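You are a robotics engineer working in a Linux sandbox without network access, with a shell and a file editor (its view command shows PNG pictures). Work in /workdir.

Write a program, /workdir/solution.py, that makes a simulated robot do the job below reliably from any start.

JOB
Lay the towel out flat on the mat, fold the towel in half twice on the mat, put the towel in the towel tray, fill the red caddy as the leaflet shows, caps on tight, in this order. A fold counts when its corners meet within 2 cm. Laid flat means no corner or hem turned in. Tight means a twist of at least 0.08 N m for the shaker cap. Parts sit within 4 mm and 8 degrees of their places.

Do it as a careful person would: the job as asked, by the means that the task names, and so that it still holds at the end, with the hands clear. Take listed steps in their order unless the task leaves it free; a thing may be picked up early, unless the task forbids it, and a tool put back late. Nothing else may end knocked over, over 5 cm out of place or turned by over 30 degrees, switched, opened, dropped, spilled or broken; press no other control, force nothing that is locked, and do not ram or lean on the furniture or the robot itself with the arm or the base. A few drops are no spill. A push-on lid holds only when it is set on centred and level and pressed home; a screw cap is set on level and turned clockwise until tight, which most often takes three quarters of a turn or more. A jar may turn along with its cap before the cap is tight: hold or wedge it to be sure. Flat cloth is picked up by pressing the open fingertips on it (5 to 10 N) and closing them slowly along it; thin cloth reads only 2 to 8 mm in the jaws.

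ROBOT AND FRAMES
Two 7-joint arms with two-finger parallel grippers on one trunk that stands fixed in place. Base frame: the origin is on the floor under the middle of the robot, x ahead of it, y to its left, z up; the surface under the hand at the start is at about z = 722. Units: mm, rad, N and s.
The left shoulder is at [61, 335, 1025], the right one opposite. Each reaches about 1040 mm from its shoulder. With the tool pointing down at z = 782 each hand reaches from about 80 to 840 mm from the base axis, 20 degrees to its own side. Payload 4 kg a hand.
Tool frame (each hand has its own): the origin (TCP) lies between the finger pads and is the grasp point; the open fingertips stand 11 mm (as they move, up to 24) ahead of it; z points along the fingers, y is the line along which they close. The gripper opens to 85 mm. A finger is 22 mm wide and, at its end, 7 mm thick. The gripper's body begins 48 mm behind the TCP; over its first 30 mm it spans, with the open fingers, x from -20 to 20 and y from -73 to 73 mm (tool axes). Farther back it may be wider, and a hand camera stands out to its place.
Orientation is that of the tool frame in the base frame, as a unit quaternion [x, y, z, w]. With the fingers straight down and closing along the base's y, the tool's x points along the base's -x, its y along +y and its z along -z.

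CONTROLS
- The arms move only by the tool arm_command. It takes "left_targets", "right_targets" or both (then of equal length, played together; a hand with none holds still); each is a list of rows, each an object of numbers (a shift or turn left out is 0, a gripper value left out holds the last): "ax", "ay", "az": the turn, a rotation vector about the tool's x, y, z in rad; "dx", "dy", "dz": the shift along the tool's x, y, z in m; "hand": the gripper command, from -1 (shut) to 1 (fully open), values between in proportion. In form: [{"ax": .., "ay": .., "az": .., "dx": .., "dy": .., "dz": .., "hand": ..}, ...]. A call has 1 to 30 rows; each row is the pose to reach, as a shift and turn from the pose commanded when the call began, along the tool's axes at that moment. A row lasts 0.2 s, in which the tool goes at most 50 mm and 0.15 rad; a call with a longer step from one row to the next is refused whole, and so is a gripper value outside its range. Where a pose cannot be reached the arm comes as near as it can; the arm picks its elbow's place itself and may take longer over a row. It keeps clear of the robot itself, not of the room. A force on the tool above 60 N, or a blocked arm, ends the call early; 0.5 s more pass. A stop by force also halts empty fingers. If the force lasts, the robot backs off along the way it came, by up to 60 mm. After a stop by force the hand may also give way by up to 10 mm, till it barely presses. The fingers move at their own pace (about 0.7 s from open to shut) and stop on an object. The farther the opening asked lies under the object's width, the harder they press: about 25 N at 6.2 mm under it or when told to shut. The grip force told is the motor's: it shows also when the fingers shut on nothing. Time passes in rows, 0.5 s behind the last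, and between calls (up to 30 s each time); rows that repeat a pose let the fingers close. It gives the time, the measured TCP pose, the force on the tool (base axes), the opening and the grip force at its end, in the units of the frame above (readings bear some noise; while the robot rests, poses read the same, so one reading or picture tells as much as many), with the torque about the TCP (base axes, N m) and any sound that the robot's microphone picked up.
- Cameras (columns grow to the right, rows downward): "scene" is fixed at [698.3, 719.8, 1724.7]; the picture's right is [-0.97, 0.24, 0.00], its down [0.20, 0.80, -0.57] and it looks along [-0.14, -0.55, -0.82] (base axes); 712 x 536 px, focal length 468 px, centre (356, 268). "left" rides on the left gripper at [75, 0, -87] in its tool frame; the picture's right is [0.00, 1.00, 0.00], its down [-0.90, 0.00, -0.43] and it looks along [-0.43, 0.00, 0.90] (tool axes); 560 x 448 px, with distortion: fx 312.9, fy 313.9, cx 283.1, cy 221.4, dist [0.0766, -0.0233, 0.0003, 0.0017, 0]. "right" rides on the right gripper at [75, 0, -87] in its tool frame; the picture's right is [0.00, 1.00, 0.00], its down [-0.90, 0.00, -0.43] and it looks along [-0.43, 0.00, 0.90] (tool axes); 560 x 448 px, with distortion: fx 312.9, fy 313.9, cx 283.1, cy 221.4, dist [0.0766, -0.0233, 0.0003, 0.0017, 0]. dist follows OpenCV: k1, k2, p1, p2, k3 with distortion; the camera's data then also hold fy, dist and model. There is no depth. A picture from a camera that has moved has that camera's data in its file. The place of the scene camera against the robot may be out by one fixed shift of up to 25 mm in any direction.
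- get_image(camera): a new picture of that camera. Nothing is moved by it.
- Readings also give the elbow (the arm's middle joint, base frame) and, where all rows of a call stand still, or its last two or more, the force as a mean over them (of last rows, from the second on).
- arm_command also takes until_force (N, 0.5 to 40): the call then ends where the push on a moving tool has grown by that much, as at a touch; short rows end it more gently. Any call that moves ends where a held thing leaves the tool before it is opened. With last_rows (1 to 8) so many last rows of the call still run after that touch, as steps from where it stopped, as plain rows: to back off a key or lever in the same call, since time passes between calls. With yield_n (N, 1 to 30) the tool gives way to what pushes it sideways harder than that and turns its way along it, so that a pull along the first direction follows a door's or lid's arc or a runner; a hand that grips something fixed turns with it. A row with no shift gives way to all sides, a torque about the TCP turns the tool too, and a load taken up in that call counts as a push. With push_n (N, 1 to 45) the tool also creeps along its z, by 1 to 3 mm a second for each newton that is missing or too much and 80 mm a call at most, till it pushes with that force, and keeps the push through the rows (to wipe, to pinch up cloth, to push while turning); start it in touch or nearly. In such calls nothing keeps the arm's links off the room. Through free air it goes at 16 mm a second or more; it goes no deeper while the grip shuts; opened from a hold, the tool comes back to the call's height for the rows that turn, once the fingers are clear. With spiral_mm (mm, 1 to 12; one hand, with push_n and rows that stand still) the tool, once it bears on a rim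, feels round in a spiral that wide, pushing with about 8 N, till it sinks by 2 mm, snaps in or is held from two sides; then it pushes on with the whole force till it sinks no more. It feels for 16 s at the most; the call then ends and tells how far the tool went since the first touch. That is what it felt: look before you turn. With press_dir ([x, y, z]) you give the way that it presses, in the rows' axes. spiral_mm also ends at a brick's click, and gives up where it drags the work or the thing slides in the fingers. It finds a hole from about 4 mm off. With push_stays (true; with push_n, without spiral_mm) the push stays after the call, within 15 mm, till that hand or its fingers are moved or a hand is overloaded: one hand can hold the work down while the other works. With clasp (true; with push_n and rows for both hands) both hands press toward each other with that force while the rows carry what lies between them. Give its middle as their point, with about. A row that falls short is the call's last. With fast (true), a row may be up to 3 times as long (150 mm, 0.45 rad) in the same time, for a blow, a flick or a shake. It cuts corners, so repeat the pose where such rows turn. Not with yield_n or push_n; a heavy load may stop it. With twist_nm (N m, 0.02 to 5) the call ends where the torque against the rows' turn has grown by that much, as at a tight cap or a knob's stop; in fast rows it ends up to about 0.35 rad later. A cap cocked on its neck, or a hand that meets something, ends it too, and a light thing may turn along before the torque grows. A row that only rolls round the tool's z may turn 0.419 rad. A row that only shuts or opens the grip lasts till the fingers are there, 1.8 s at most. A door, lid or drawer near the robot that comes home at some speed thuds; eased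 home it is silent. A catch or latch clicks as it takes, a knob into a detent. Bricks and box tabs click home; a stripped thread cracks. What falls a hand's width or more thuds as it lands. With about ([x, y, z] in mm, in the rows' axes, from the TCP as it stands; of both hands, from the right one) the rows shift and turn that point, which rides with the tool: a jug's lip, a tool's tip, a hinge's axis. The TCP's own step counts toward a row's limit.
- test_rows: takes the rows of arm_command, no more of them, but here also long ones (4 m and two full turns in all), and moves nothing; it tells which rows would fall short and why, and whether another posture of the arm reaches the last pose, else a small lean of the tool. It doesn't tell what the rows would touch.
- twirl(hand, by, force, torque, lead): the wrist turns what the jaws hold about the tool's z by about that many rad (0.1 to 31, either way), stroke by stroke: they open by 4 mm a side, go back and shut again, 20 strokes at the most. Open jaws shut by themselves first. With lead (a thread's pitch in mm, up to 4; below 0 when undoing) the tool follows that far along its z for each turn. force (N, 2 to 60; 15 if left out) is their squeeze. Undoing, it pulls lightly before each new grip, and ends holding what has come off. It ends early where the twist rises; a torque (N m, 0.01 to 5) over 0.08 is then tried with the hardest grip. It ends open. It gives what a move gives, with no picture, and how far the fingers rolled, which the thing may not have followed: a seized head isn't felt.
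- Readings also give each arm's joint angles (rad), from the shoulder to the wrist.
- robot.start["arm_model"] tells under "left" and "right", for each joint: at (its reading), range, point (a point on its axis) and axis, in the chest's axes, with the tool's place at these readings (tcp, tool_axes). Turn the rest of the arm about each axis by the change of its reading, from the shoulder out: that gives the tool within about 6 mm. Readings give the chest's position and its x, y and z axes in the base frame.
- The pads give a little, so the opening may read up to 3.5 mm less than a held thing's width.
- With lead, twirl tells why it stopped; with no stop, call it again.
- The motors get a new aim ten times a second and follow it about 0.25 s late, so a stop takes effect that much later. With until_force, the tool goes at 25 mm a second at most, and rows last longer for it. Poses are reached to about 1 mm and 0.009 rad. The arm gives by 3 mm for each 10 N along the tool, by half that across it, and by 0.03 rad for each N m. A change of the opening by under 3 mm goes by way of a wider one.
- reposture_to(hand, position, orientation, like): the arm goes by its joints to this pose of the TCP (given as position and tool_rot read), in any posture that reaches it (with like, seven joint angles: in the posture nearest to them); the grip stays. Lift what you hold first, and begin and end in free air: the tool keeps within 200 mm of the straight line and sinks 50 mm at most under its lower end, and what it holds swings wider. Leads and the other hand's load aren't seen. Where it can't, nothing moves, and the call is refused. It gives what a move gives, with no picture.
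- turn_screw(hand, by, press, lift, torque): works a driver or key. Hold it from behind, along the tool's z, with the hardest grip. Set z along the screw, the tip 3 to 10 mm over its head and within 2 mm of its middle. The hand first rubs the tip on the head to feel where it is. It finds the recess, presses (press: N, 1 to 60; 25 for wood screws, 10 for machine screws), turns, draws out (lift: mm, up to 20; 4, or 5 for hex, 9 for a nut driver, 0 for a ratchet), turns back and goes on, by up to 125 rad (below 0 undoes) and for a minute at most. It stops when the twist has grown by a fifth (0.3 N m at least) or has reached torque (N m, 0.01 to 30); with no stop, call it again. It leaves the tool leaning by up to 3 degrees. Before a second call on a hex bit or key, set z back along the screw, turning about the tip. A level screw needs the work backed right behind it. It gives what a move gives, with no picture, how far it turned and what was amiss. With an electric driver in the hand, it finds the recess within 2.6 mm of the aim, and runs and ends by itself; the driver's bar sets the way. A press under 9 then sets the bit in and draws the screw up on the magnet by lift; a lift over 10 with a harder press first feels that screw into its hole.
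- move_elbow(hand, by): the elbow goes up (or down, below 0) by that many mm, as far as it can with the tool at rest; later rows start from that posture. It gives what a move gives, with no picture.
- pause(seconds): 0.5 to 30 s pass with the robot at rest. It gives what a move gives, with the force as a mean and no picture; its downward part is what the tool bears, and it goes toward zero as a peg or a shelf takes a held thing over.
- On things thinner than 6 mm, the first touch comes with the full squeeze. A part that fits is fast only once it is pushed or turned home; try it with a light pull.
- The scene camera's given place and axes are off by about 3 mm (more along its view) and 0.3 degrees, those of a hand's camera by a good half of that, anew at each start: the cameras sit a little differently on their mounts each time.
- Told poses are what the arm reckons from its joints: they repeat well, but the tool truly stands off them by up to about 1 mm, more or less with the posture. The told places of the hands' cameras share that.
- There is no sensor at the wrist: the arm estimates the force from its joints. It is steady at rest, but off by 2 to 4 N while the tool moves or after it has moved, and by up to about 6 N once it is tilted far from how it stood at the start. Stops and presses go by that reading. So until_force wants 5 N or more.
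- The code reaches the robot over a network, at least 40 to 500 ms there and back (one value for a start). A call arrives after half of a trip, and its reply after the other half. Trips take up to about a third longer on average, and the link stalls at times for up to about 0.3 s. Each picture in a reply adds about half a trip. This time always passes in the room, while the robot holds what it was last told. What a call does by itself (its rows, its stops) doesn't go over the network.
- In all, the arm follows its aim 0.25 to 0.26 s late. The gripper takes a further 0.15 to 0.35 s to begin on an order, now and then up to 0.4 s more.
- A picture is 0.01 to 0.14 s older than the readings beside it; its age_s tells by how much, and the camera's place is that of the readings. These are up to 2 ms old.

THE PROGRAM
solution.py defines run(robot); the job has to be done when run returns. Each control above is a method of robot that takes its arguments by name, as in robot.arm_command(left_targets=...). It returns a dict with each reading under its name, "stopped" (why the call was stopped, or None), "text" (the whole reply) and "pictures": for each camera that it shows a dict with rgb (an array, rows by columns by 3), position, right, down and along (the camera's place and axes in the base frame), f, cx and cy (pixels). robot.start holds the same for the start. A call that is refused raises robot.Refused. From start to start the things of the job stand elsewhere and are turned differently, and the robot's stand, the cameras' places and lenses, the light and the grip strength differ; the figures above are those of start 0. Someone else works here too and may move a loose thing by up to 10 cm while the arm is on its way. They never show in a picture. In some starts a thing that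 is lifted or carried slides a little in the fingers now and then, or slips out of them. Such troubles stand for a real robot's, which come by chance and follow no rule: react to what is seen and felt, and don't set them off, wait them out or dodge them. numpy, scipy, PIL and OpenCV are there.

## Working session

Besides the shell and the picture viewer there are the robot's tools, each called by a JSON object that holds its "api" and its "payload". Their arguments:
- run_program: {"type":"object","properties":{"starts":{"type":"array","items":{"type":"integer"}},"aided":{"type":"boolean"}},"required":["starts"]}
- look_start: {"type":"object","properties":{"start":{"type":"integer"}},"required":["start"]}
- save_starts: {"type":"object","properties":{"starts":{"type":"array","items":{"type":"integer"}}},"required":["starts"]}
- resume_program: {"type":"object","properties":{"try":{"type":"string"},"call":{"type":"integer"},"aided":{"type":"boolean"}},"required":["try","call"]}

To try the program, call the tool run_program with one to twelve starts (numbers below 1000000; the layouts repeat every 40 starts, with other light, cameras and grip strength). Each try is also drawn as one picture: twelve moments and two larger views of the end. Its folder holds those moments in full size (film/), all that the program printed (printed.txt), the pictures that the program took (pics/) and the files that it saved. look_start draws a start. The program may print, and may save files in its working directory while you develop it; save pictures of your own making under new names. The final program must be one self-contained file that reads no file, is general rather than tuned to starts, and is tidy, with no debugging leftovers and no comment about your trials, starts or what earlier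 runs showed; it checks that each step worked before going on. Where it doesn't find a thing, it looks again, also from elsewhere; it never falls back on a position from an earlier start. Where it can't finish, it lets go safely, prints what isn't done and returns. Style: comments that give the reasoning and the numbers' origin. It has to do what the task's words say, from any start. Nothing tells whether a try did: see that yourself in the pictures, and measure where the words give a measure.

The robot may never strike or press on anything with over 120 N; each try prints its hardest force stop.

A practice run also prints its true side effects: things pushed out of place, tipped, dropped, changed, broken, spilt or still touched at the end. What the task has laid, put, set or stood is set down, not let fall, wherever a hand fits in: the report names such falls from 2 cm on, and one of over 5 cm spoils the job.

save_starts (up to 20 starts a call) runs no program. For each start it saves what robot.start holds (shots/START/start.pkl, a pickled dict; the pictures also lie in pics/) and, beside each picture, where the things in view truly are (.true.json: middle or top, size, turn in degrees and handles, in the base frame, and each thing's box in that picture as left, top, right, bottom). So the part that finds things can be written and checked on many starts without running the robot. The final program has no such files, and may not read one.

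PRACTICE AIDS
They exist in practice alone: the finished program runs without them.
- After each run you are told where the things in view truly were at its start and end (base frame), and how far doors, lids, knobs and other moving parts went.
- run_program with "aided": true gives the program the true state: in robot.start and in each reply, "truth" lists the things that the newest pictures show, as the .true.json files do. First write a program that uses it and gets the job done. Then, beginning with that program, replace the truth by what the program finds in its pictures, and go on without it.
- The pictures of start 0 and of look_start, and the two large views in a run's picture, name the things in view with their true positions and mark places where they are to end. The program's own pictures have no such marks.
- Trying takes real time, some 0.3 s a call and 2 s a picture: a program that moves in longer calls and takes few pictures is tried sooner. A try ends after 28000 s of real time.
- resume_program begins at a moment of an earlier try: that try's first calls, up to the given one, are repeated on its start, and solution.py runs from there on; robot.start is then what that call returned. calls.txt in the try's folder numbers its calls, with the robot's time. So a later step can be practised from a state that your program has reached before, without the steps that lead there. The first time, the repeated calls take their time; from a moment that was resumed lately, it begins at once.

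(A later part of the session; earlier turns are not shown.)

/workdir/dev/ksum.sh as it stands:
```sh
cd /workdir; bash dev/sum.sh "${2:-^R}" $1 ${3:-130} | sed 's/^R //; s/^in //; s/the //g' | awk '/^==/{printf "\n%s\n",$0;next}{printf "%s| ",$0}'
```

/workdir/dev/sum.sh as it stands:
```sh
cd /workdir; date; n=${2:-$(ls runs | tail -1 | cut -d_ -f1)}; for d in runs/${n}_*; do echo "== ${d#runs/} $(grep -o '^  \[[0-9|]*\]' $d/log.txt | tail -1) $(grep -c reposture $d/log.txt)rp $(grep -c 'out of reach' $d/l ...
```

{"api": "run_program", "payload": {"starts": [201,203,204,213,217,220,226,230,231,234,238,239], "aided": true}}

```text
start 201: the program ran to its end; ended at 835 s after 390 calls; force stops 0; side effects: none; picture: runs/130_start201/film.png
truly, at the start (base frame, mm): towel middle [773.0, 80.0, 743.0], its own corners [[738.0, 155.0, 725.0], [832.0, 109.0, 728.0], [798.0, 44.0, 767.0], [674.0, -12.0, 723.0]], 27% lying open; mat top [650.0, 5.0, 722.0], turned -90.0 degrees; tray top [560.0, -390.0, 724.0], turned -90.0 degrees; spill kit caddy middle [492.0, 299.0, 738.0], turned -126.0 degrees; absorber bottle middle [862.0, 295.0, 757.0], turned 87.0 degrees; eyewash bottle middle [719.0, 444.0, 757.0], turned -5.0 degrees; bag roll middle [774.0, 395.0, 755.0], turned -167.0 degrees; test strip tube middle [630.0, 402.0, 750.0], turned -101.0 degrees; hazard tape middle [661.0, 311.0, 729.0], turned 166.0 degrees; glove pack middle [814.0, 521.0, 750.0], turned 11.0 degrees; shaker cap middle [546.0, 494.0, 727.0], turned 113.0 degrees; dust cap middle [628.0, 224.0, 732.0], turned 76.0 degrees; towel tray middle [560.0, -390.0, 735.0], turned -90.0 degrees
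truly, at the end (base frame, mm): towel middle [598.0, -73.0, 738.0], its own corners [[614.0, 1.0, 723.0], [591.0, -20.0, 723.0], [606.0, -31.0, 723.0], [641.0, -25.0, 723.0]], 16% lying open; mat top [650.0, 5.0, 722.0], turned -90.0 degrees; tray top [560.0, -390.0, 724.0], turned -90.0 degrees; spill kit caddy middle [492.0, 299.0, 738.0], turned -126.0 degrees; absorber bottle middle [862.0, 295.0, 757.0], turned 87.0 degrees; eyewash bottle middle [719.0, 444.0, 757.0], turned -5.0 degrees; bag roll middle [774.0, 395.0, 755.0], turned -167.0 degrees; test strip tube middle [630.0, 402.0, 750.0], turned -101.0 degrees; hazard tape middle [661.0, 311.0, 729.0], turned 166.0 degrees; glove pack middle [814.0, 521.0, 750.0], turned 11.0 degrees; shaker cap middle [546.0, 494.0, 727.0], turned 113.0 degrees; dust cap middle [628.0, 224.0, 732.0], turned 76.0 degrees; towel tray middle [560.0, -390.0, 735.0], turned -90.0 degrees; lockout padlock middle [490.0, -743.0, 755.0], turned -8.0 degrees

start 203: the program ran to its end; ended at 848 s after 351 calls; force stops 0; side effects: none; picture: runs/130_start203/film.png
truly, at the start (base frame, mm): towel middle [789.0, 144.0, 744.0], its own corners [[739.0, 174.0, 723.0], [890.0, 227.0, 721.0], [916.0, 60.0, 740.0], [699.0, 48.0, 723.0]], 35% lying open; mat top [600.0, 55.0, 722.0], turned -90.0 degrees; tray top [510.0, -340.0, 724.0], turned -90.0 degrees; spill kit caddy middle [420.0, 406.0, 736.0], turned -90.0 degrees; absorber bottle middle [683.0, 606.0, 757.0], turned -69.0 degrees; eyewash bottle middle [546.0, 537.0, 757.0], turned 49.0 degrees; test strip tube middle [566.0, 351.0, 750.0], turned -106.0 degrees; hazard tape middle [632.0, 328.0, 731.0], turned -104.0 degrees; glove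 pack middle [880.0, 518.0, 750.0], turned -18.0 degrees; shaker cap middle [770.0, 337.0, 727.0], turned -40.0 degrees; dust cap middle [579.0, 396.0, 730.0], turned 89.0 degrees
truly, at the end (base frame, mm): towel middle [508.0, -337.0, 728.0], its own corners [[427.0, -255.0, 728.0], [416.0, -256.0, 729.0], [413.0, -270.0, 726.0], [423.0, -267.0, 730.0]], 26% lying open; mat top [600.0, 55.0, 722.0], turned -90.0 degrees; tray top [510.0, -340.0, 724.0], turned -90.0 degrees; spill kit caddy middle [420.0, 406.0, 736.0], turned -90.0 degrees; absorber bottle middle [683.0, 606.0, 757.0], turned -69.0 degrees; eyewash bottle middle [546.0, 537.0, 757.0], turned 49.0 degrees; bag roll middle [637.0, 479.0, 755.0], turned 56.0 degrees; test strip tube middle [566.0, 351.0, 750.0], turned -106.0 degrees; hazard tape middle [632.0, 328.0, 731.0], turned -104.0 degrees; glove pack middle [880.0, 518.0, 750.0], turned -18.0 degrees; shaker cap middle [770.0, 337.0, 727.0], turned -40.0 degrees; dust cap middle [579.0, 396.0, 730.0], turned 89.0 degrees; towel tray middle [510.0, -340.0, 735.0], turned -90.0 degrees; lockout padlock middle [440.0, -693.0, 755.0], turned -8.0 degrees

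start 204: the program ran to its end; ended at 663 s after 330 calls; force stops 0; side effects: none; picture: runs/130_start204/film.png
truly, at the start (base frame, mm): towel middle [743.0, 161.0, 739.0], its own corners [[709.0, 241.0, 727.0], [805.0, 213.0, 723.0], [844.0, 63.0, 721.0], [584.0, 86.0, 723.0]], 36% lying open; mat top [550.0, 55.0, 722.0], turned -90.0 degrees; tray top [460.0, -340.0, 724.0], turned -90.0 degrees; spill kit caddy middle [356.0, 461.0, 736.0], turned -101.0 degrees; absorber bottle middle [589.0, 585.0, 757.0], turned 124.0 degrees; eyewash bottle middle [516.0, 487.0, 757.0], turned -58.0 degrees; bag roll middle [511.0, 406.0, 755.0], turned 19.0 degrees; test strip tube middle [529.0, 342.0, 750.0], turned -11.0 degrees; hazard tape middle [527.0, 194.0, 731.0], turned -177.0 degrees; glove pack middle [497.0, 280.0, 752.0], turned 106.0 degrees; shaker cap middle [591.0, 501.0, 727.0], turned 173.0 degrees; dust cap middle [695.0, 415.0, 730.0], turned 35.0 degrees; towel tray middle [460.0, -340.0, 735.0], turned -90.0 degrees
truly, at the end (base frame, mm): towel middle [513.0, -64.0, 735.0], its own corners [[464.0, -116.0, 746.0], [520.0, -118.0, 734.0], [487.0, -121.0, 738.0], [476.0, -113.0, 740.0]], 18% lying open; mat top [550.0, 55.0, 722.0], turned -90.0 degrees; tray top [460.0, -340.0, 724.0], turned -90.0 degrees; spill kit caddy middle [356.0, 461.0, 736.0], turned -101.0 degrees; absorber bottle middle [589.0, 585.0, 757.0], turned 124.0 degrees; eyewash bottle middle [516.0, 487.0, 757.0], turned -58.0 degrees; bag roll middle [511.0, 406.0, 755.0], turned 19.0 degrees; test strip tube middle [529.0, 342.0, 750.0], turned -11.0 degrees; hazard tape middle [615.0, 361.0, 729.0], turned -132.0 degrees; glove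 pack middle [497.0, 280.0, 752.0], turned 106.0 degrees; shaker cap middle [591.0, 501.0, 727.0], turned 173.0 degrees; dust cap middle [695.0, 415.0, 730.0], turned 35.0 degrees; towel tray middle [460.0, -340.0, 735.0], turned -90.0 degrees; lockout padlock middle [390.0, -693.0, 755.0], turned -8.0 degrees; pocket lamp middle [473.0, -708.0, 753.0], turned -90.0 degrees

start 213: the program ran to its end; ended at 842 s after 379 calls; force stops 0; side effects: none; picture: runs/130_start213/film.png
truly, at the start (base frame, mm): towel middle [655.0, 200.0, 741.0], its own corners [[585.0, 239.0, 723.0], [691.0, 276.0, 726.0], [715.0, 212.0, 743.0], [595.0, 60.0, 723.0]], 29% lying open; mat top [500.0, 5.0, 722.0], turned -90.0 degrees; tray top [410.0, -390.0, 724.0], turned -90.0 degrees; spill kit caddy middle [309.0, 363.0, 736.0], turned -87.0 degrees; absorber bottle middle [727.0, 312.0, 757.0], turned 139.0 degrees; eyewash bottle middle [643.0, 549.0, 757.0], turned 50.0 degrees; bag roll middle [485.0, 322.0, 755.0], turned -156.0 degrees; test strip tube middle [615.0, 465.0, 750.0], turned 8.0 degrees; hazard tape middle [621.0, 346.0, 729.0], turned 171.0 degrees; glove pack middle [443.0, 182.0, 752.0], turned 169.0 degrees; shaker cap middle [498.0, 487.0, 727.0], turned -117.0 degrees; dust cap middle [470.0, 404.0, 730.0], turned -107.0 degrees
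truly, at the end (base frame, mm): towel middle [515.0, -98.0, 724.0], its own corners [[331.0, 55.0, 726.0], [309.0, -219.0, 723.0], [700.0, -256.0, 726.0], [724.0, 28.0, 727.0]], 98% lying open; mat top [500.0, 5.0, 722.0], turned -90.0 degrees; tray top [410.0, -390.0, 724.0], turned -90.0 degrees; spill kit caddy middle [309.0, 363.0, 736.0], turned -87.0 degrees; absorber bottle middle [727.0, 312.0, 757.0], turned 139.0 degrees; eyewash bottle middle [643.0, 549.0, 757.0], turned 50.0 degrees; bag roll middle [485.0, 322.0, 755.0], turned -156.0 degrees; test strip tube middle [615.0, 465.0, 750.0], turned 8.0 degrees; hazard tape middle [732.0, 446.0, 729.0], turned -129.0 degrees; glove pack middle [443.0, 182.0, 752.0], turned 169.0 degrees; shaker cap middle [498.0, 487.0, 727.0], turned -117.0 degrees; dust cap middle [470.0, 404.0, 730.0], turned -107.0 degrees; towel tray middle [410.0, -390.0, 735.0], turned -90.0 degrees; pocket lamp middle [423.0, -758.0, 753.0], turned -90.0 degrees; lockout padlock middle [340.0, -743.0, 755.0], turned -8.0 degrees

start 217: the program ran to its end; ended at 998 s after 406 calls; force stops 0; side effects: none; picture: runs/130_start217/film.png
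truly, at the start (base frame, mm): towel middle [766.0, 77.0, 739.0], its own corners [[720.0, 124.0, 723.0], [823.0, 138.0, 723.0], [808.0, 70.0, 757.0], [687.0, -33.0, 723.0]], 30% lying open; mat top [550.0, 5.0, 722.0], turned -90.0 degrees; tray top [460.0, -390.0, 724.0], turned -90.0 degrees; spill kit caddy middle [353.0, 397.0, 736.0], turned -87.0 degrees; absorber bottle middle [494.0, 145.0, 759.0], turned 104.0 degrees; eyewash bottle middle [595.0, 297.0, 757.0], turned 157.0 degrees; bag roll middle [678.0, 280.0, 755.0], turned 10.0 degrees; test strip tube middle [780.0, 281.0, 750.0], turned -99.0 degrees; hazard tape middle [563.0, 429.0, 729.0], turned 29.0 degrees; glove pack middle [561.0, 556.0, 750.0], turned 14.0 degrees; shaker cap middle [446.0, 227.0, 729.0], turned 34.0 degrees; dust cap middle [456.0, 505.0, 730.0], turned -10.0 degrees
truly, at the end (base frame, mm): towel middle [467.0, -386.0, 730.0], its own corners [[389.0, -293.0, 725.0], [381.0, -310.0, 730.0], [377.0, -314.0, 734.0], [380.0, -314.0, 725.0]], 26% lying open; mat top [550.0, 5.0, 722.0], turned -90.0 degrees; tray top [460.0, -390.0, 724.0], turned -90.0 degrees; spill kit caddy middle [353.0, 397.0, 736.0], turned -87.0 degrees; absorber bottle middle [687.0, 403.0, 757.0], turned 134.0 degrees; eyewash bottle middle [595.0, 297.0, 757.0], turned 157.0 degrees; bag roll middle [678.0, 280.0, 755.0], turned 10.0 degrees; test strip tube middle [780.0, 281.0, 750.0], turned -99.0 degrees; hazard tape middle [563.0, 429.0, 729.0], turned 29.0 degrees; glove pack middle [561.0, 556.0, 750.0], turned 14.0 degrees; shaker cap middle [446.0, 227.0, 729.0], turned 34.0 degrees; dust cap middle [456.0, 505.0, 730.0], turned -10.0 degrees; towel tray middle [460.0, -390.0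, 735.0], turned -90.0 degrees; lockout padlock middle [390.0, -743.0, 755.0], turned -8.0 degrees; pocket lamp middle [473.0, -758.0, 753.0], turned -90.0 degrees

start 220: the program ran to its end; ended at 634 s after 319 calls; force stops 0; side effects: none; picture: runs/130_start220/film.png
truly, at the start (base frame, mm): towel middle [740.0, 94.0, 741.0], its own corners [[681.0, 182.0, 723.0], [796.0, 160.0, 723.0], [761.0, 43.0, 776.0], [618.0, -40.0, 723.0]], 35% lying open; mat top [600.0, 5.0, 722.0], turned -90.0 degrees; tray top [510.0, -390.0, 724.0], turned -90.0 degrees; spill kit caddy middle [417.0, 263.0, 738.0], turned -85.0 degrees; absorber bottle middle [620.0, 425.0, 757.0], turned 53.0 degrees; eyewash bottle middle [796.0, 312.0, 757.0], turned 23.0 degrees; bag roll middle [609.0, 565.0, 755.0], turned 14.0 degrees; test strip tube middle [754.0, 476.0, 750.0], turned -14.0 degrees; hazard tape middle [658.0, 292.0, 729.0], turned -43.0 degrees; glove pack middle [579.0, 285.0, 751.0], turned 13.0 degrees; shaker cap middle [472.0, 483.0, 727.0], turned -51.0 degrees; dust cap middle [770.0, 190.0, 732.0], turned 19.0 degrees; towel tray middle [510.0, -390.0, 735.0], turned -90.0 degrees
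truly, at the end (base frame, mm): towel middle [524.0, -85.0, 725.0], its own corners [[447.0, 65.0, 723.0], [439.0, -230.0, 723.0], [402.0, -217.0, 723.0], [444.0, 71.0, 724.0]], 53% lying open; mat top [600.0, 5.0, 722.0], turned -90.0 degrees; tray top [510.0, -390.0, 724.0], turned -90.0 degrees; spill kit caddy middle [417.0, 263.0, 738.0], turned -85.0 degrees; absorber bottle middle [620.0, 425.0, 757.0], turned 53.0 degrees; eyewash bottle middle [796.0, 312.0, 757.0], turned 23.0 degrees; bag roll middle [609.0, 565.0, 755.0], turned 14.0 degrees; test strip tube middle [754.0, 476.0, 750.0], turned -14.0 degrees; hazard tape middle [658.0, 292.0, 729.0], turned -43.0 degrees; glove pack middle [579.0, 285.0, 751.0], turned 13.0 degrees; shaker cap middle [472.0, 483.0, 727.0], turned -51.0 degrees; dust cap middle [770.0, 190.0, 732.0], turned 19.0 degrees; towel tray middle [510.0, -390.0, 735.0], turned -90.0 degrees; lockout padlock middle [440.0, -743.0, 755.0], turned -8.0 degrees; pocket lamp middle [523.0, -758.0, 753.0], turned -90.0 degrees

start 226: the program ran to its end; ended at 857 s after 414 calls; force stops 0; side effects: none; picture: runs/130_start226/film.png
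truly, at the start (base frame, mm): towel middle [662.0, 157.0, 741.0], its own corners [[608.0, 200.0, 723.0], [712.0, 216.0, 723.0], [699.0, 146.0, 748.0], [565.0, 36.0, 723.0]], 29% lying open; mat top [550.0, 55.0, 722.0], turned -90.0 degrees; tray top [460.0, -340.0, 724.0], turned -90.0 degrees; spill kit caddy middle [380.0, 357.0, 737.0], turned -93.0 degrees; absorber bottle middle [591.0, 139.0, 759.0], turned -165.0 degrees; eyewash bottle middle [429.0, 577.0, 757.0], turned 20.0 degrees; bag roll middle [559.0, 527.0, 755.0], turned 75.0 degrees; test strip tube middle [492.0, 541.0, 750.0], turned -170.0 degrees; hazard tape middle [755.0, 339.0, 731.0], turned -24.0 degrees; glove pack middle [750.0, 444.0, 750.0], turned 62.0 degrees; shaker cap middle [599.0, 344.0, 727.0], turned -55.0 degrees; dust cap middle [341.0, 524.0, 730.0], turned 28.0 degrees
truly, at the end (base frame, mm): towel middle [457.0, -345.0, 728.0], its own corners [[365.0, -270.0, 733.0], [362.0, -273.0, 727.0], [362.0, -276.0, 725.0], [362.0, -283.0, 729.0]], 26% lying open; mat top [550.0, 55.0, 722.0], turned -90.0 degrees; tray top [460.0, -340.0, 724.0], turned -90.0 degrees; spill kit caddy middle [380.0, 357.0, 737.0], turned -93.0 degrees; absorber bottle middle [631.0, 452.0, 757.0], turned -136.0 degrees; eyewash bottle middle [429.0, 577.0, 757.0], turned 20.0 degrees; bag roll middle [559.0, 527.0, 755.0], turned 75.0 degrees; test strip tube middle [492.0, 541.0, 750.0], turned -170.0 degrees; hazard tape middle [755.0, 339.0, 731.0], turned -24.0 degrees; glove pack middle [750.0, 444.0, 750.0], turned 62.0 degrees; shaker cap middle [599.0, 344.0, 727.0], turned -55.0 degrees; dust cap middle [341.0, 524.0, 730.0], turned 28.0 degrees; towel tray middle [460.0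, -340.0, 735.0], turned -90.0 degrees; lockout padlock middle [390.0, -693.0, 755.0], turned -8.0 degrees; pocket lamp middle [473.0, -708.0, 753.0], turned -90.0 degrees

start 230: the program ran to its end; ended at 706 s after 324 calls; force stops 0; side effects: none; picture: runs/130_start230/film.png
truly, at the start (base frame, mm): towel middle [751.0, 167.0, 741.0], its own corners [[702.0, 232.0, 723.0], [813.0, 223.0, 723.0], [786.0, 137.0, 753.0], [613.0, 77.0, 723.0]], 31% lying open; mat top [600.0, 55.0, 722.0], turned -90.0 degrees; tray top [510.0, -340.0, 724.0], turned -90.0 degrees; spill kit caddy middle [428.0, 457.0, 736.0], turned -102.0 degrees; absorber bottle middle [817.0, 404.0, 757.0], turned -77.0 degrees; eyewash bottle middle [714.0, 555.0, 757.0], turned 75.0 degrees; bag roll middle [583.0, 391.0, 755.0], turned -41.0 degrees; test strip tube middle [463.0, 239.0, 752.0], turned -103.0 degrees; hazard tape middle [570.0, 585.0, 729.0], turned -23.0 degrees; glove pack middle [579.0, 462.0, 750.0], turned -42.0 degrees; shaker cap middle [644.0, 209.0, 729.0], turned -122.0 degrees; dust cap middle [696.0, 340.0, 730.0], turned 82.0 degrees
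truly, at the end (base frame, mm): towel middle [517.0, -338.0, 729.0], its own corners [[426.0, -268.0, 729.0], [421.0, -268.0, 725.0], [424.0, -260.0, 727.0], [432.0, -262.0, 728.0]], 25% lying open; mat top [600.0, 55.0, 722.0], turned -90.0 degrees; tray top [510.0, -340.0, 724.0], turned -90.0 degrees; spill kit caddy middle [428.0, 457.0, 736.0], turned -102.0 degrees; absorber bottle middle [817.0, 404.0, 757.0], turned -77.0 degrees; eyewash bottle middle [714.0, 555.0, 757.0], turned 75.0 degrees; bag roll middle [583.0, 391.0, 755.0], turned -41.0 degrees; test strip tube middle [463.0, 239.0, 752.0], turned -103.0 degrees; hazard tape middle [570.0, 585.0, 729.0], turned -23.0 degrees; glove pack middle [579.0, 462.0, 750.0], turned -42.0 degrees; shaker cap middle [681.0, 436.0, 727.0], turned -106.0 degrees; dust cap middle [696.0, 340.0, 730.0], turned 82.0 degrees; towel tray middle [510.0, -340.0, 735.0], turned -90.0 degrees; lockout padlock middle [440.0, -693.0, 755.0], turned -8.0 degrees

start 231: the program ran to its end; ended at 573 s after 329 calls; force stops 0; side effects: none; picture: runs/130_start231/film.png
truly, at the start (base frame, mm): towel middle [798.0, 166.0, 738.0], its own corners [[749.0, 197.0, 723.0], [848.0, 224.0, 723.0], [837.0, 137.0, 769.0], [732.0, 41.0, 723.0]], 31% lying open; mat top [650.0, 55.0, 722.0], turned -90.0 degrees; tray top [560.0, -340.0, 724.0], turned -90.0 degrees; spill kit caddy middle [456.0, 463.0, 736.0], turned -88.0 degrees; absorber bottle middle [631.0, 338.0, 757.0], turned 89.0 degrees; eyewash bottle middle [610.0, 452.0, 757.0], turned -57.0 degrees; bag roll middle [761.0, 352.0, 755.0], turned 123.0 degrees; test strip tube middle [464.0, 612.0, 750.0], turned 104.0 degrees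; hazard tape middle [609.0, 618.0, 729.0], turned -105.0 degrees; glove pack middle [665.0, 535.0, 750.0], turned -70.0 degrees; shaker cap middle [649.0, 242.0, 729.0], turned 24.0 degrees; dust cap middle [790.0, 491.0, 730.0], turned -160.0 degrees
truly, at the end (base frame, mm): towel middle [557.0, -36.0, 740.0], its own corners [[619.0, -94.0, 723.0], [499.0, -55.0, 748.0], [480.0, -87.0, 723.0], [545.0, -119.0, 723.0]], 18% lying open; mat top [650.0, 55.0, 722.0], turned -90.0 degrees; tray top [560.0, -340.0, 724.0], turned -90.0 degrees; spill kit caddy middle [456.0, 463.0, 736.0], turned -88.0 degrees; absorber bottle middle [631.0, 338.0, 757.0], turned 89.0 degrees; eyewash bottle middle [610.0, 452.0, 757.0], turned -57.0 degrees; bag roll middle [761.0, 352.0, 755.0], turned 123.0 degrees; test strip tube middle [464.0, 612.0, 750.0], turned 104.0 degrees; hazard tape middle [609.0, 618.0, 729.0], turned -105.0 degrees; glove pack middle [665.0, 535.0, 750.0], turned -70.0 degrees; shaker cap middle [649.0, 242.0, 729.0], turned 24.0 degrees; dust cap middle [790.0, 491.0, 730.0], turned -160.0 degrees; towel tray middle [560.0, -340.0, 735.0], turned -90.0 degrees; lockout padlock middle [490.0, -693.0, 755.0], turned -8.0 degrees

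start 234: the program ran to its end; ended at 884 s after 410 calls; force stops 0; side effects: none; picture: runs/130_start234/film.png
truly, at the start (base frame, mm): towel middle [653.0, 160.0, 739.0], its own corners [[610.0, 211.0, 723.0], [716.0, 216.0, 724.0], [755.0, 64.0, 730.0], [507.0, 99.0, 723.0]], 34% lying open; mat top [500.0, 5.0, 722.0], turned -90.0 degrees; spill kit caddy middle [303.0, 378.0, 736.0], turned -94.0 degrees; absorber bottle middle [447.0, 138.0, 759.0], turned 98.0 degrees; eyewash bottle middle [361.0, 552.0, 757.0], turned 25.0 degrees; bag roll middle [463.0, 272.0, 756.0], turned 108.0 degrees; test strip tube middle [421.0, 407.0, 750.0], turned -125.0 degrees; hazard tape middle [367.0, 207.0, 731.0], turned -58.0 degrees; glove pack middle [531.0, 308.0, 750.0], turned 32.0 degrees; shaker cap middle [603.0, 367.0, 727.0], turned -33.0 degrees; dust cap middle [691.0, 472.0, 730.0], turned 75.0 degrees; towel tray middle [410.0, -390.0, 735.0], turned -90.0 degrees
truly, at the end (base frame, mm): towel middle [422.0, -398.0, 729.0], its own corners [[322.0, -342.0, 725.0], [342.0, -342.0, 751.0], [328.0, -326.0, 731.0], [324.0, -327.0, 725.0]], 25% lying open; mat top [500.0, 5.0, 722.0], turned -90.0 degrees; tray top [410.0, -390.0, 724.0], turned -90.0 degrees; spill kit caddy middle [303.0, 378.0, 736.0], turned -94.0 degrees; absorber bottle middle [581.0, 535.0, 757.0], turned 158.0 degrees; eyewash bottle middle [361.0, 552.0, 757.0], turned 25.0 degrees; bag roll middle [463.0, 272.0, 756.0], turned 108.0 degrees; test strip tube middle [421.0, 407.0, 750.0], turned -125.0 degrees; hazard tape middle [367.0, 207.0, 731.0], turned -58.0 degrees; glove pack middle [531.0, 308.0, 750.0], turned 32.0 degrees;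 shaker cap middle [603.0, 367.0, 727.0], turned -33.0 degrees; dust cap middle [691.0, 472.0, 730.0], turned 75.0 degrees; towel tray middle [410.0, -390.0, 735.0], turned -90.0 degrees; pocket lamp middle [423.0, -758.0, 753.0], turned -90.0 degrees; lockout padlock middle [340.0, -743.0, 755.0], turned -8.0 degrees

start 238: the program ran to its end; ended at 1119 s after 494 calls; force stops 0; side effects: none; picture: runs/130_start238/film.png
truly, at the start (base frame, mm): towel middle [602.0, 160.0, 742.0], its own corners [[563.0, 229.0, 723.0], [658.0, 180.0, 726.0], [621.0, 131.0, 770.0], [498.0, 75.0, 723.0]], 26% lying open; mat top [500.0, 55.0, 722.0], turned -90.0 degrees; tray top [410.0, -340.0, 724.0], turned -90.0 degrees; spill kit caddy middle [295.0, 437.0, 736.0], turned -94.0 degrees; absorber bottle middle [570.0, 285.0, 759.0], turned -120.0 degrees; eyewash bottle middle [567.0, 357.0, 757.0], turned 134.0 degrees; bag roll middle [409.0, 531.0, 755.0], turned -57.0 degrees; test strip tube middle [507.0, 197.0, 752.0], turned 102.0 degrees; hazard tape middle [451.0, 439.0, 729.0], turned -106.0 degrees; glove pack middle [625.0, 548.0, 750.0], turned -176.0 degrees; shaker cap middle [557.0, 426.0, 727.0], turned 66.0 degrees; dust cap middle [693.0, 334.0, 730.0], turned 176.0 degrees; towel tray middle [410.0, -340.0, 735.0], turned -90.0 degrees
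truly, at the end (base frame, mm): towel middle [423.0, -312.0, 730.0], its own corners [[334.0, -234.0, 729.0], [338.0, -236.0, 731.0], [330.0, -244.0, 732.0], [332.0, -239.0, 727.0]], 25% lying open; mat top [500.0, 55.0, 722.0], turned -90.0 degrees; tray top [415.0, -307.0, 725.0], turned -90.0 degrees; spill kit caddy middle [295.0, 437.0, 736.0], turned -94.0 degrees; absorber bottle middle [667.0, 437.0, 757.0], turned -61.0 degrees; eyewash bottle middle [567.0, 357.0, 757.0], turned 134.0 degrees; bag roll middle [409.0, 531.0, 755.0], turned -57.0 degrees; test strip tube middle [622.0, 286.0, 752.0], turned 117.0 degrees; hazard tape middle [451.0, 439.0, 729.0], turned -106.0 degrees; glove pack middle [625.0, 548.0, 750.0], turned -176.0 degrees; shaker cap middle [557.0, 426.0, 727.0], turned 66.0 degrees; dust cap middle [693.0, 334.0, 730.0], turned 176.0 degrees; towel tray middle [415.0, -307.0, 736.0], turned -90.0 degrees; pocket lamp middle [423.0, -708.0, 753.0], turned -90.0 degrees; lockout padlock middle [340.0, -693.0, 755.0], turned -8.0 degrees

start 239: the program ran to its end; ended at 891 s after 476 calls; force stops 0; side effects: none; picture: runs/130_start239/film.png
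truly, at the start (base frame, mm): towel middle [766.0, 89.0, 743.0], its own corners [[715.0, 145.0, 723.0], [801.0, 141.0, 725.0], [798.0, 92.0, 753.0], [699.0, -39.0, 723.0]], 28% lying open; mat top [600.0, 5.0, 722.0], turned -90.0 degrees; tray top [510.0, -390.0, 724.0], turned -90.0 degrees; spill kit caddy middle [391.0, 465.0, 736.0], turned -92.0 degrees; absorber bottle middle [455.0, 111.0, 759.0], turned 129.0 degrees; eyewash bottle middle [515.0, 517.0, 757.0], turned -133.0 degrees; bag roll middle [552.0, 322.0, 755.0], turned 94.0 degrees; test strip tube middle [600.0, 355.0, 750.0], turned -80.0 degrees; hazard tape middle [490.0, 251.0, 731.0], turned 31.0 degrees; glove pack middle [773.0, 220.0, 752.0], turned 1.0 degrees; shaker cap middle [720.0, 490.0, 727.0], turned -92.0 degrees; dust cap middle [795.0, 357.0, 730.0], turned 138.0 degrees
truly, at the end (base frame, mm): towel middle [604.0, -100.0, 727.0], its own corners [[392.0, 4.0, 724.0], [486.0, -184.0, 727.0], [704.0, -206.0, 753.0], [774.0, 19.0, 723.0]], 73% lying open; mat top [600.0, 5.0, 722.0], turned -90.0 degrees; tray top [510.0, -390.0, 724.0], turned -90.0 degrees; spill kit caddy middle [391.0, 465.0, 736.0], turned -92.0 degrees; absorber bottle middle [607.0, 461.0, 757.0], turned 175.0 degrees; eyewash bottle middle [515.0, 517.0, 757.0], turned -133.0 degrees; bag roll middle [552.0, 322.0, 755.0], turned 94.0 degrees; test strip tube middle [600.0, 355.0, 750.0], turned -80.0 degrees; hazard tape middle [490.0, 251.0, 731.0], turned 31.0 degrees; glove pack middle [773.0, 220.0, 752.0], turned 1.0 degrees; shaker cap middle [720.0, 490.0, 727.0], turned -92.0 degrees; dust cap middle [795.0, 357.0, 730.0], turned 138.0 degrees; towel tray middle [510.0, -390.0,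 735.0], turned -90.0 degrees; lockout padlock middle [440.0, -743.0, 755.0], turned -8.0 degrees
```

```bash
cd /workdir; bash dev/ksum.sh 130 '^[RKF] ' 200
```

```text
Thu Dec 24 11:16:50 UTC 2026| 
== 130_start201   [834|1619] 2rp 5oor
F flat [385,395,253,193] [7,4] 0.723 0.75 22 err [99,6,5,26]| F flat [388,396,295,293] [10,3] 0.959 1.0 20 err [4,9,5,15]| F flat [390,396,295,290] [5,4] 0.956 0.98 19 err [5,6,5,11]| FLAT @424| w [7.6,8.7]| F flat [364,344,295,292] [11,5] 0.863 0.88 22 err [7,6,8,16]| w [2.8,2.3]| m39 pairs [40,40] [-35,39]| ! corners of first fold don't meet| F flat [369,387,232,288] [22,10] 0.825 0.87 31 err [28,6,12,14]| F flat [392,390,291,289] [3,33] 0.939 0.98 12 err [7,7,12,63]| F flat [388,395,293,269] [7,23] 0.907 0.95 21 err [11,7,12,62]| ! left hand doesn't hold towel| F flat [367,389,249,196] [11,3] 0.695 0.73 38 err [90,6,2,32]| F flat [388,392,291,293] [4,7] 0.947 0.99 15 err [8,9,7,9]| FLAT @1406| w [2.3,8.5]| F flat [369,384,290,291] [4,8] 0.907 0.94 16 err [8,10,5,7]| w [3.7,2.3]| m6 pairs [17,-7] [-3,3]| shut [[-14,-17,-3,-21],[-120,-119,105,111]] top 28 [4.8,4.4]| ! arms stopped short with towel| ! Not done: towel isn't folded in its tray; hazard tape isn't in its place; absorber bottle isn't in its place; eyewash bottle isn't in its place; bag roll isn't in its place; th| 
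== 130_start203   [848|1628] 1rp 0oor
K scan 7 of 8 | F flat [375,389,261,296] [26,4] 0.876 0.92 27 err [2,1,2,61]| F flat [396,394,276,251] [8,9] 0.87 0.91 30 err [3,6,1,4]| ! towel doesn't lie flat| F flat [375,382,250,304] [13,10] 0.865 0.91 28 err [26,10,7,3]| F flat [392,390,284,291] [6,15] 0.935 0.98 11 err [1,5,5,22]| F flat [363,385,281,293] [3,10] 0.893 0.95 12 err [2,4,6,16]| F flat [401,387,283,293] [3,7] 0.944 0.97 11 err [4,4,4,3]| F flat [397,388,290,290] [4,7] 0.946 0.99 10 err [2,1,5,2]| FLAT @1342| w [2.8,2.8]| m7 pairs [2,4] [0,-3]| shut [[-18,-19,-28,-29],[-113,-116,120,115]] top 26 [5.3,5.6]| hang [[-20,-20,-25,-24],[-113,-120,-121,-111]] top 26 [4.8,5.6]| down [[-24,-23,-19,-23],[111,123,125,116]] top 19 [5.3,5.6]| m18 S16 [[1,12],[5,15],[1,5]] dz 3| m25 S21 [[3,14],[14,15],[10,3]] dz 4| STOWED @1624| ! Not done: hazard tape isn't in its place; absorber bottle isn't in its place; eyewash bottle isn't in its place; bag roll isn't in its place; glove pack isn't in its place; the| 
== 130_start204   [663|1376] 0rp 0oor
! fingers missed towel's lowest corner| ! towel's third corner isn't in view| F flat [381,389,284,294] [8,2] 0.928 0.96 13 err [4,1,1,14]| F flat [393,396,290,293] [4,5] 0.957 0.99 7 err [1,3,2,5]| FLAT @1021| w [3.6,2.4]| m3 pairs [1,-4] [2,-5]| shut [[-21,-21,-22,-23],[-116,-120,115,118]] top 27 [4.3,4.8]| hang [[-20,-22,-18,-22],[-115,-119,-116,-117]] top 27 [4.3,4.8]| down [[-24,-23,-20,-22],[111,122,119,120]] top 19 [4.3,4.8]| m7 S11 [[1,11],[4,7],[1,9]] dz 4| m16 S14 [[3,14],[4,11],[3,8]] dz 5| STOWED @1284| ! arms stopped short with towel| ! Not done: hazard tape isn't in its place; absorber bottle isn't in its place; eyewash bottle isn't in its place; bag roll isn't in its place; glove pack isn't in its place; the| 
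== 130_start213   [842|1594] 1rp 0oor
F flat [383,384,283,290] [6,28] 0.91 0.94 15 err [5,10,4,49]| F flat [391,391,291,292] [4,25] 0.945 0.97 17 err [6,4,6,45]| F flat [393,391,293,288] [5,21] 0.944 0.98 13 err [5,2,6,41]| F flat [393,395,296,292] [4,20] 0.962 0.99 13 err [4,3,7,37]| F flat [383,399,287,294] [10,21] 0.938 0.98 17 err [13,6,5,40]| F flat [395,394,293,292] [7,22] 0.955 0.99 11 err [5,3,4,40]| F flat [390,393,274,268] [19,10] 0.875 0.91 29 err [51,4,3,32]| ! towel doesn't lie flat| F flat [390,379,290,288] [13,6] 0.922 0.96 13 err [2,7,2,15]| F flat [396,386,288,286] [13,5] 0.929 0.97 20 err [2,6,4,6]| F flat [391,394,292,289] [14,6] 0.945 1.0 11 err [2,3,4,14]| F flat [383,395,293,285] [22,10] 0.921 0.95 18 err [5,6,7,48]| F flat [393,393,296,287] [11,5] 0.949 0.99 10 err [5,3,6,9]| F flat [393,390,289,294] [8,7] 0.947 1.0 13 err [1,6,7,1]| F flat [387,393,295,284] [8,7] 0.939 0.98 12 err [10,3,9,1]| ! towel doesn't lie flat| ! Not done: towel isn't folded in its tray; hazard tape isn't in its place; absorber bottle isn't in its place; eyewash bottle isn't in its place; bag roll isn't in its place; th| 
== 130_start217   [998|1921] 0rp 0oor
! left hand doesn't hold towel| F flat [449,172,225,449] [16,25] 0.459 0.49 35 err [23,12,25,137]| ! towel doesn't lie flat| F flat [364,386,279,296] [17,8] 0.897 0.93 23 err [3,13,31,5]| F flat [388,394,288,289] [5,3] 0.941 0.97 12 err [4,7,7,2]| FLAT @1142| w [2.3,6.1]| F flat [367,375,293,286] [6,4] 0.895 0.92 16 err [4,4,7,2]| w [4.1,7.5]| F flat [359,366,292,287] [8,5] 0.875 0.9 18 err [6,4,9,2]| w [8.7,2.9]| F flat [345,366,294,285] [8,8] 0.856 0.89 18 err [10,3,8,3]| ! fingers don't get a clean ridge| F flat [390,369,266,295] [13,5] 0.887 0.93 20 err [11,6,3,2]| F flat [388,392,288,286] [6,6] 0.932 0.96 10 err [7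,1,4,4]| FLAT @1664| w [2.9,2.9]| m4 pairs [0,-4] [1,-3]| shut [[-17,-16,-23,-23],[-113,-116,117,119]] top 22 [4.1,6.4]| hang [[-17,-9,-19,-21],[-114,-132,-119,-117]] top 23 [4.1,6.1]| down [[-18,-12,-18,-21],[112,131,121,116]] top 17 [4.1,4.3]| m24 S21 [[7,19],[2,7],[-1,2]] dz 9| m44 S26 [[9,21],[1,4],[-3,0]] dz 9| ! towel's layers have shifted on way into tray| ! Not done: towel isn't folded in its tray; hazard tape isn't in its place; absorber bottle isn't in its place; eyewash bottle isn't in its place; bag roll isn't in its place; th| 
== 130_start220   [634|1346] 0rp 0oor
K scan 7 of 8 | F flat [458,165,208,458] [17,45] 0.408 0.44 28 err [47,129,32,25]| ! towel doesn't lie flat| F flat [380,381,286,288] [11,3] 0.907 0.94 12 err [12,8,3,2]| F flat [385,392,290,288] [5,4] 0.933 0.97 11 err [6,5,5,5]| F flat [396,393,289,292] [4,4] 0.953 0.98 10 err [4,4,3,5]| FLAT @1171| w [8.8,2.4]| F flat [364,379,296,279] [6,7] 0.889 0.92 17 err [5,7,10,6]| w [2.4,8.8]| F flat [343,361,292,286] [6,5] 0.843 0.88 19 err [5,6,2,9]| w [2.4,2.4]| m29 pairs [3,-6] [37,-13]| ! corners of first fold don't meet| ! Not done: towel isn't folded in its tray; hazard tape isn't in its place; absorber bottle isn't in its place; eyewash bottle isn't in its place; bag roll isn't in its place; th| 
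== 130_start226   [857|1827] 0rp 0oor
F flat [371,380,263,298] [7,6] 0.876 0.93 24 err [11,7,1,4]| F flat [387,390,279,294] [5,21] 0.923 0.96 12 err [8,5,7,33]| F flat [392,391,287,292] [7,6] 0.941 0.99 13 err [8,3,7,4]| FLAT @690| w [2.3,2.3]| m5 pairs [-6,-3] [-2,2]| shut [[-14,-15,-28,-24],[-121,-119,113,115]] top 29 [5.3,5.3]| hang [[-15,-17,-22,-17],[-121,-121,-122,-116]] top 26 [5.3,5.3]| down [[-19,-18,-20,-20],[113,122,122,118]] top 21 [5.3,3.7]| m8 S10 [[2,8],[0,9],[0,5]] dz 5| m9 S11 [[0,9],[-2,10],[-1,3]] dz 6| STOWED @1017| ! arms stopped short with towel| F flat [361,385,278,291] [10,32] 0.873 0.92 24 err [35,5,4,58]| F flat [377,396,285,292] [12,21] 0.929 0.97 12 err [20,4,4,38]| F flat [388,394,288,293] [7,3] 0.949 0.99 8 err [9,3,2,1]| FLAT @1591| w [2.3,2.3]| m5 pairs [-15,2] [0,4]| shut [[-18,-19,-27,-27],[-120,-117,122,118]] top 28 [4.4,5.5]| hang [[-22,-21,-15,-14],[-118,-120,-130,-116]] top 27 [4.4,5.5]| down [[-23,-21,-16,-16],[115,121,131,116]] top 21 [3.9,5.3]| m25 S17 [[2,5],[7,15],[7,1]] dz 5| m10 S14 [[0,3],[3,6],[0,-7]] dz 8| STOWED @1824| ! Not done: hazard tape isn't in its place; absorber bottle isn't in its place; eyewash bottle isn't in its place; bag roll isn't in its place; glove pack isn't in its place; the| 
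== 130_start230   [706|1456] 1rp 0oor
F flat [384,392,292,292] [4,3] 0.944 0.97 9 err [5,2,4,5]| F flat [395,395,293,291] [2,3] 0.961 1.0 7 err [1,2,5,4]| FLAT @411| w [2.3,2.3]| m6 pairs [1,0] [-2,-1]| shut [[-21,-23,-24,-25],[-116,-116,121,121]] top 28 [5.3,6.4]| hang [[-17,-20,-19,-21],[-109,-121,-119,-116]] top 27 [5.3,6.0]| down [[-19,-22,-24,-25],[110,123,116,117]] top 19 [3.9,5.3]| m16 S13 [[-2,13],[-5,6],[-5,6]] dz 5| m27 S17 [[3,14],[1,12],[-5,0]] dz 5| STOWED @709| F flat [390,389,288,292] [4,3] 0.942 0.98 9 err [3,3,5,2]| FLAT @1106| w [2.3,7.6]| F flat [369,376,290,291] [4,4] 0.902 0.93 17 err [5,3,3,2]| w [2.3,8.5]| F flat [366,391,290,293] [5,6] 0.918 0.95 14 err [5,5,6,5]| w [2.3,2.3]| m6 pairs [-1,-2] [1,0]| shut [[-20,-18,-21,-21],[-120,-119,119,119]] top 26 [4.4,7.1]| hang [[-21,-20,-19,-19],[-118,-122,-121,-118]] top 26 [4.4,6.4]| down [[-22,-22,-17,-23],[115,121,124,116]] top 18 [4.8,5.3]| m16 S12 [[0,6],[5,10],[0,2]] dz 4| m15 S13 [[3,8],[11,6],[5,0]] dz 4| STOWED @1453| ! Not done: hazard tape isn't in its place; absorber bottle isn't in its place; eyewash bottle isn't in its place; bag roll isn't in its place; glove pack isn't in its place; the| 
== 130_start231   [573|1406] 0rp 1oor
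F flat [385,386,292,291] [6,2] 0.938 0.97 11 err [7,2,3,2]| F flat [393,396,293,291] [4,3] 0.958 0.99 9 err [4,2,4,3]| FLAT @391| w [7.7,2.4]| F flat [372,385,295,290] [5,6] 0.921 0.96 15 err [6,1,4,6]| w [2.9,2.9]| m2 pairs [2,4] [3,2]| shut [[-23,-20,-26,-26],[-118,-116,119,114]] top 29 [4.3,3.6]| ! arms stopped short with towel| ! a move was refused: row 1 steps farther than a row can; nothing moved| ! hands didn't get to opposite corners| ! Not done: towel isn't folded in its tray; hazard tape isn't in its place; absorber bottle isn't in its place; eyewash bottle isn't in its place; bag roll isn't in its place; th| 
== 130_start234   [884|1764] 1rp 0oor
F flat [377,392,281,298] [11,3] 0.921 0.96 17 err [1,2,9,20]| F flat [393,397,293,291] [5,7] 0.957 1.0 11 err [3,5,2,5]| FLAT @395| w [8.0,7.2]| F flat [369,375,294,294] [7,7] 0.906 0.94 17 err [3,4,4,7]| w [8.5,2.5]| F flat [345,376,296,293] [10,9] 0.877 0.91 18 err [2,8,9,5]| w [2.8,3.5]| m32 pairs [38,31] [-3,-13]| ! corners of first fold don't meet| ! towel's third corner isn't in view| F flat [386,387,295,289] [8,21] 0.939 0.96 20 err [5,30,11,4]| F flat [393,394,295,289] [4,20] 0.954 0.98 20 err [2,29,3,2]| F flat [391,397,293,290] [4,7] 0.955 0.98 20 err [3,13,4,3]| FLAT @1465| w [8.0,7.5]| F flat [374,388,296,288] [5,7] 0.922 0.96 20 err [6,12,4,5]| w [2.5,2.5]| m5 pairs [-15,13] [-2,-6]| shut [[-23,-24,-31,-16],[-112,-116,118,107]] top 26 [4.8,8.0]| hang [[-22,-21,-25,-3],[-111,-121,-119,-104]] top 27 [4.8,7.5]| down [[-26,-24,-22,-8],[104,121,122,105]] top 19 [4.8,7.2]| m16 S34 [[2,17],[4,18],[18,1]] dz 26| m14 S35 [[2,15],[6,16],[20,0]] dz 26| STOWED @1760| ! Not done: hazard tape isn't in its place; absorber bottle isn't in its place; eyewash bottle isn't in its place; bag roll isn't in its place; glove pack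 isn't in its place; the| 
== 130_start238   [1119|2149] 3rp 2oor
F flat [396,383,315,222] [20,15] 0.851 0.88 33 err [94,7,12,18]| F flat [360,409,307,205] [14,28] 0.804 0.83 24 err [112,77,7,13]| ! towel doesn't lie flat| F flat [345,390,245,188] [16,5] 0.662 0.68 41 err [4,41,89,16]| F flat [390,386,292,282] [3,23] 0.912 0.94 15 err [2,1,37,15]| F flat [396,394,286,294] [4,6] 0.954 0.98 11 err [1,5,3,5]| FLAT @1122| w [2.9,2.3]| m9 pairs [1,-2] [0,-1]| shut [[-14,-9,-23,-24],[-116,-128,117,118]] top 29 [3.5,4.3]| hang [[-13,6,-16,-21],[-114,-143,-121,-116]] top 28 [3.5,4.3]| down [[-19,2,-17,-23],[114,142,122,115]] top 19 [4.1,4.1]| m49 S36 [[20,29],[1,8],[-4,2]] dz 5| ! corners of second fold don't meet| F flat [346,387,258,210] [14,4] 0.713 0.74 35 err [3,29,75,2]| F flat [376,392,286,290] [13,8] 0.914 0.94 18 err [5,16,6,2]| F flat [390,396,293,283] [2,5] 0.942 0.98 13 err [1,1,6,0]| F flat [393,398,290,293] [7,4] 0.959 0.99 12 err [1,7,2,2]| FLAT @1807| w [6.7,2.9]| F flat [363,374,289,294] [6,5] 0.894 0.92 18 err [1,8,2,2]| w [2.3,6.4]| F flat [364,371,285,295] [8,7] 0.888 0.91 17 err [2,9,1,5]| w [2.3,2.3]| m2 pairs [4,-1] [0,0]| shut [[-25,-25,-19,-22],[-114,-115,118,118]] top 30 [4.9,4.3]| hang [[-24,-23,-16,-22],[-116,-121,-120,-117]] top 27 [4.9,4.3]| down [[-23,-23,-18,-22],[113,120,112,118]] top 20 [4.3,4.3]| m7 S9 [[1,7],[5,-1],[2,4]] dz 5| m12 S11 [[2,5],[6,3],[-2,-5]] dz 5| STOWED @2146| ! Not done: hazard tape isn't in its place; absorber bottle isn't in its place; eyewash bottle isn't in its place; bag roll isn't in its place; glove pack isn't in its place; the| 
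== 130_start239   [891|1909] 0rp 0oor
F flat [386,384,280,295] [5,4] 0.923 0.96 12 err [1,3,2,2]| F flat [399,371,277,296] [40,9] 0.897 0.93 27 err [4,6,68,5]| F flat [397,368,279,290] [41,37] 0.871 0.9 28 err [7,64,70,6]| ! towel's edge is turned in too far| F flat [358,402,223,294] [20,9] 0.818 0.85 29 err [30,6,9,9]| F flat [385,397,292,291] [5,5] 0.95 0.98 12 err [5,2,8,3]| F flat [390,395,293,283] [3,4] 0.941 0.97 12 err [2,2,4,3]| F flat [397,397,291,293] [3,3] 0.964 0.99 11 err [1,3,3,4]| FLAT @1127| w [2.4,2.7]| m2 pairs [-1,5] [-3,4]| shut [[-18,-20,-20,-20],[-120,-117,122,116]] top 27 [5.1,4.1]| hang [[-14,-18,-5,-15],[-117,-119,-132,-114]] top 28 [4.9,4.1]| down [[-20,-19,-1,-14],[111,119,138,121]] top 19 [4.9,4.1]| m35 S33 [[1,8],[19,27],[7,10]] dz 7| ! corners of second fold don't meet| F flat [362,298,278,248] [24,20] 0.711 0.73 31 err [7,60,43,55]| ! towel doesn't lie flat| ! Not done: towel isn't folded in its tray; hazard tape isn't in its place; absorber bottle isn't in its place; eyewash bottle isn't in its place; bag roll isn't in its place; th| 
```

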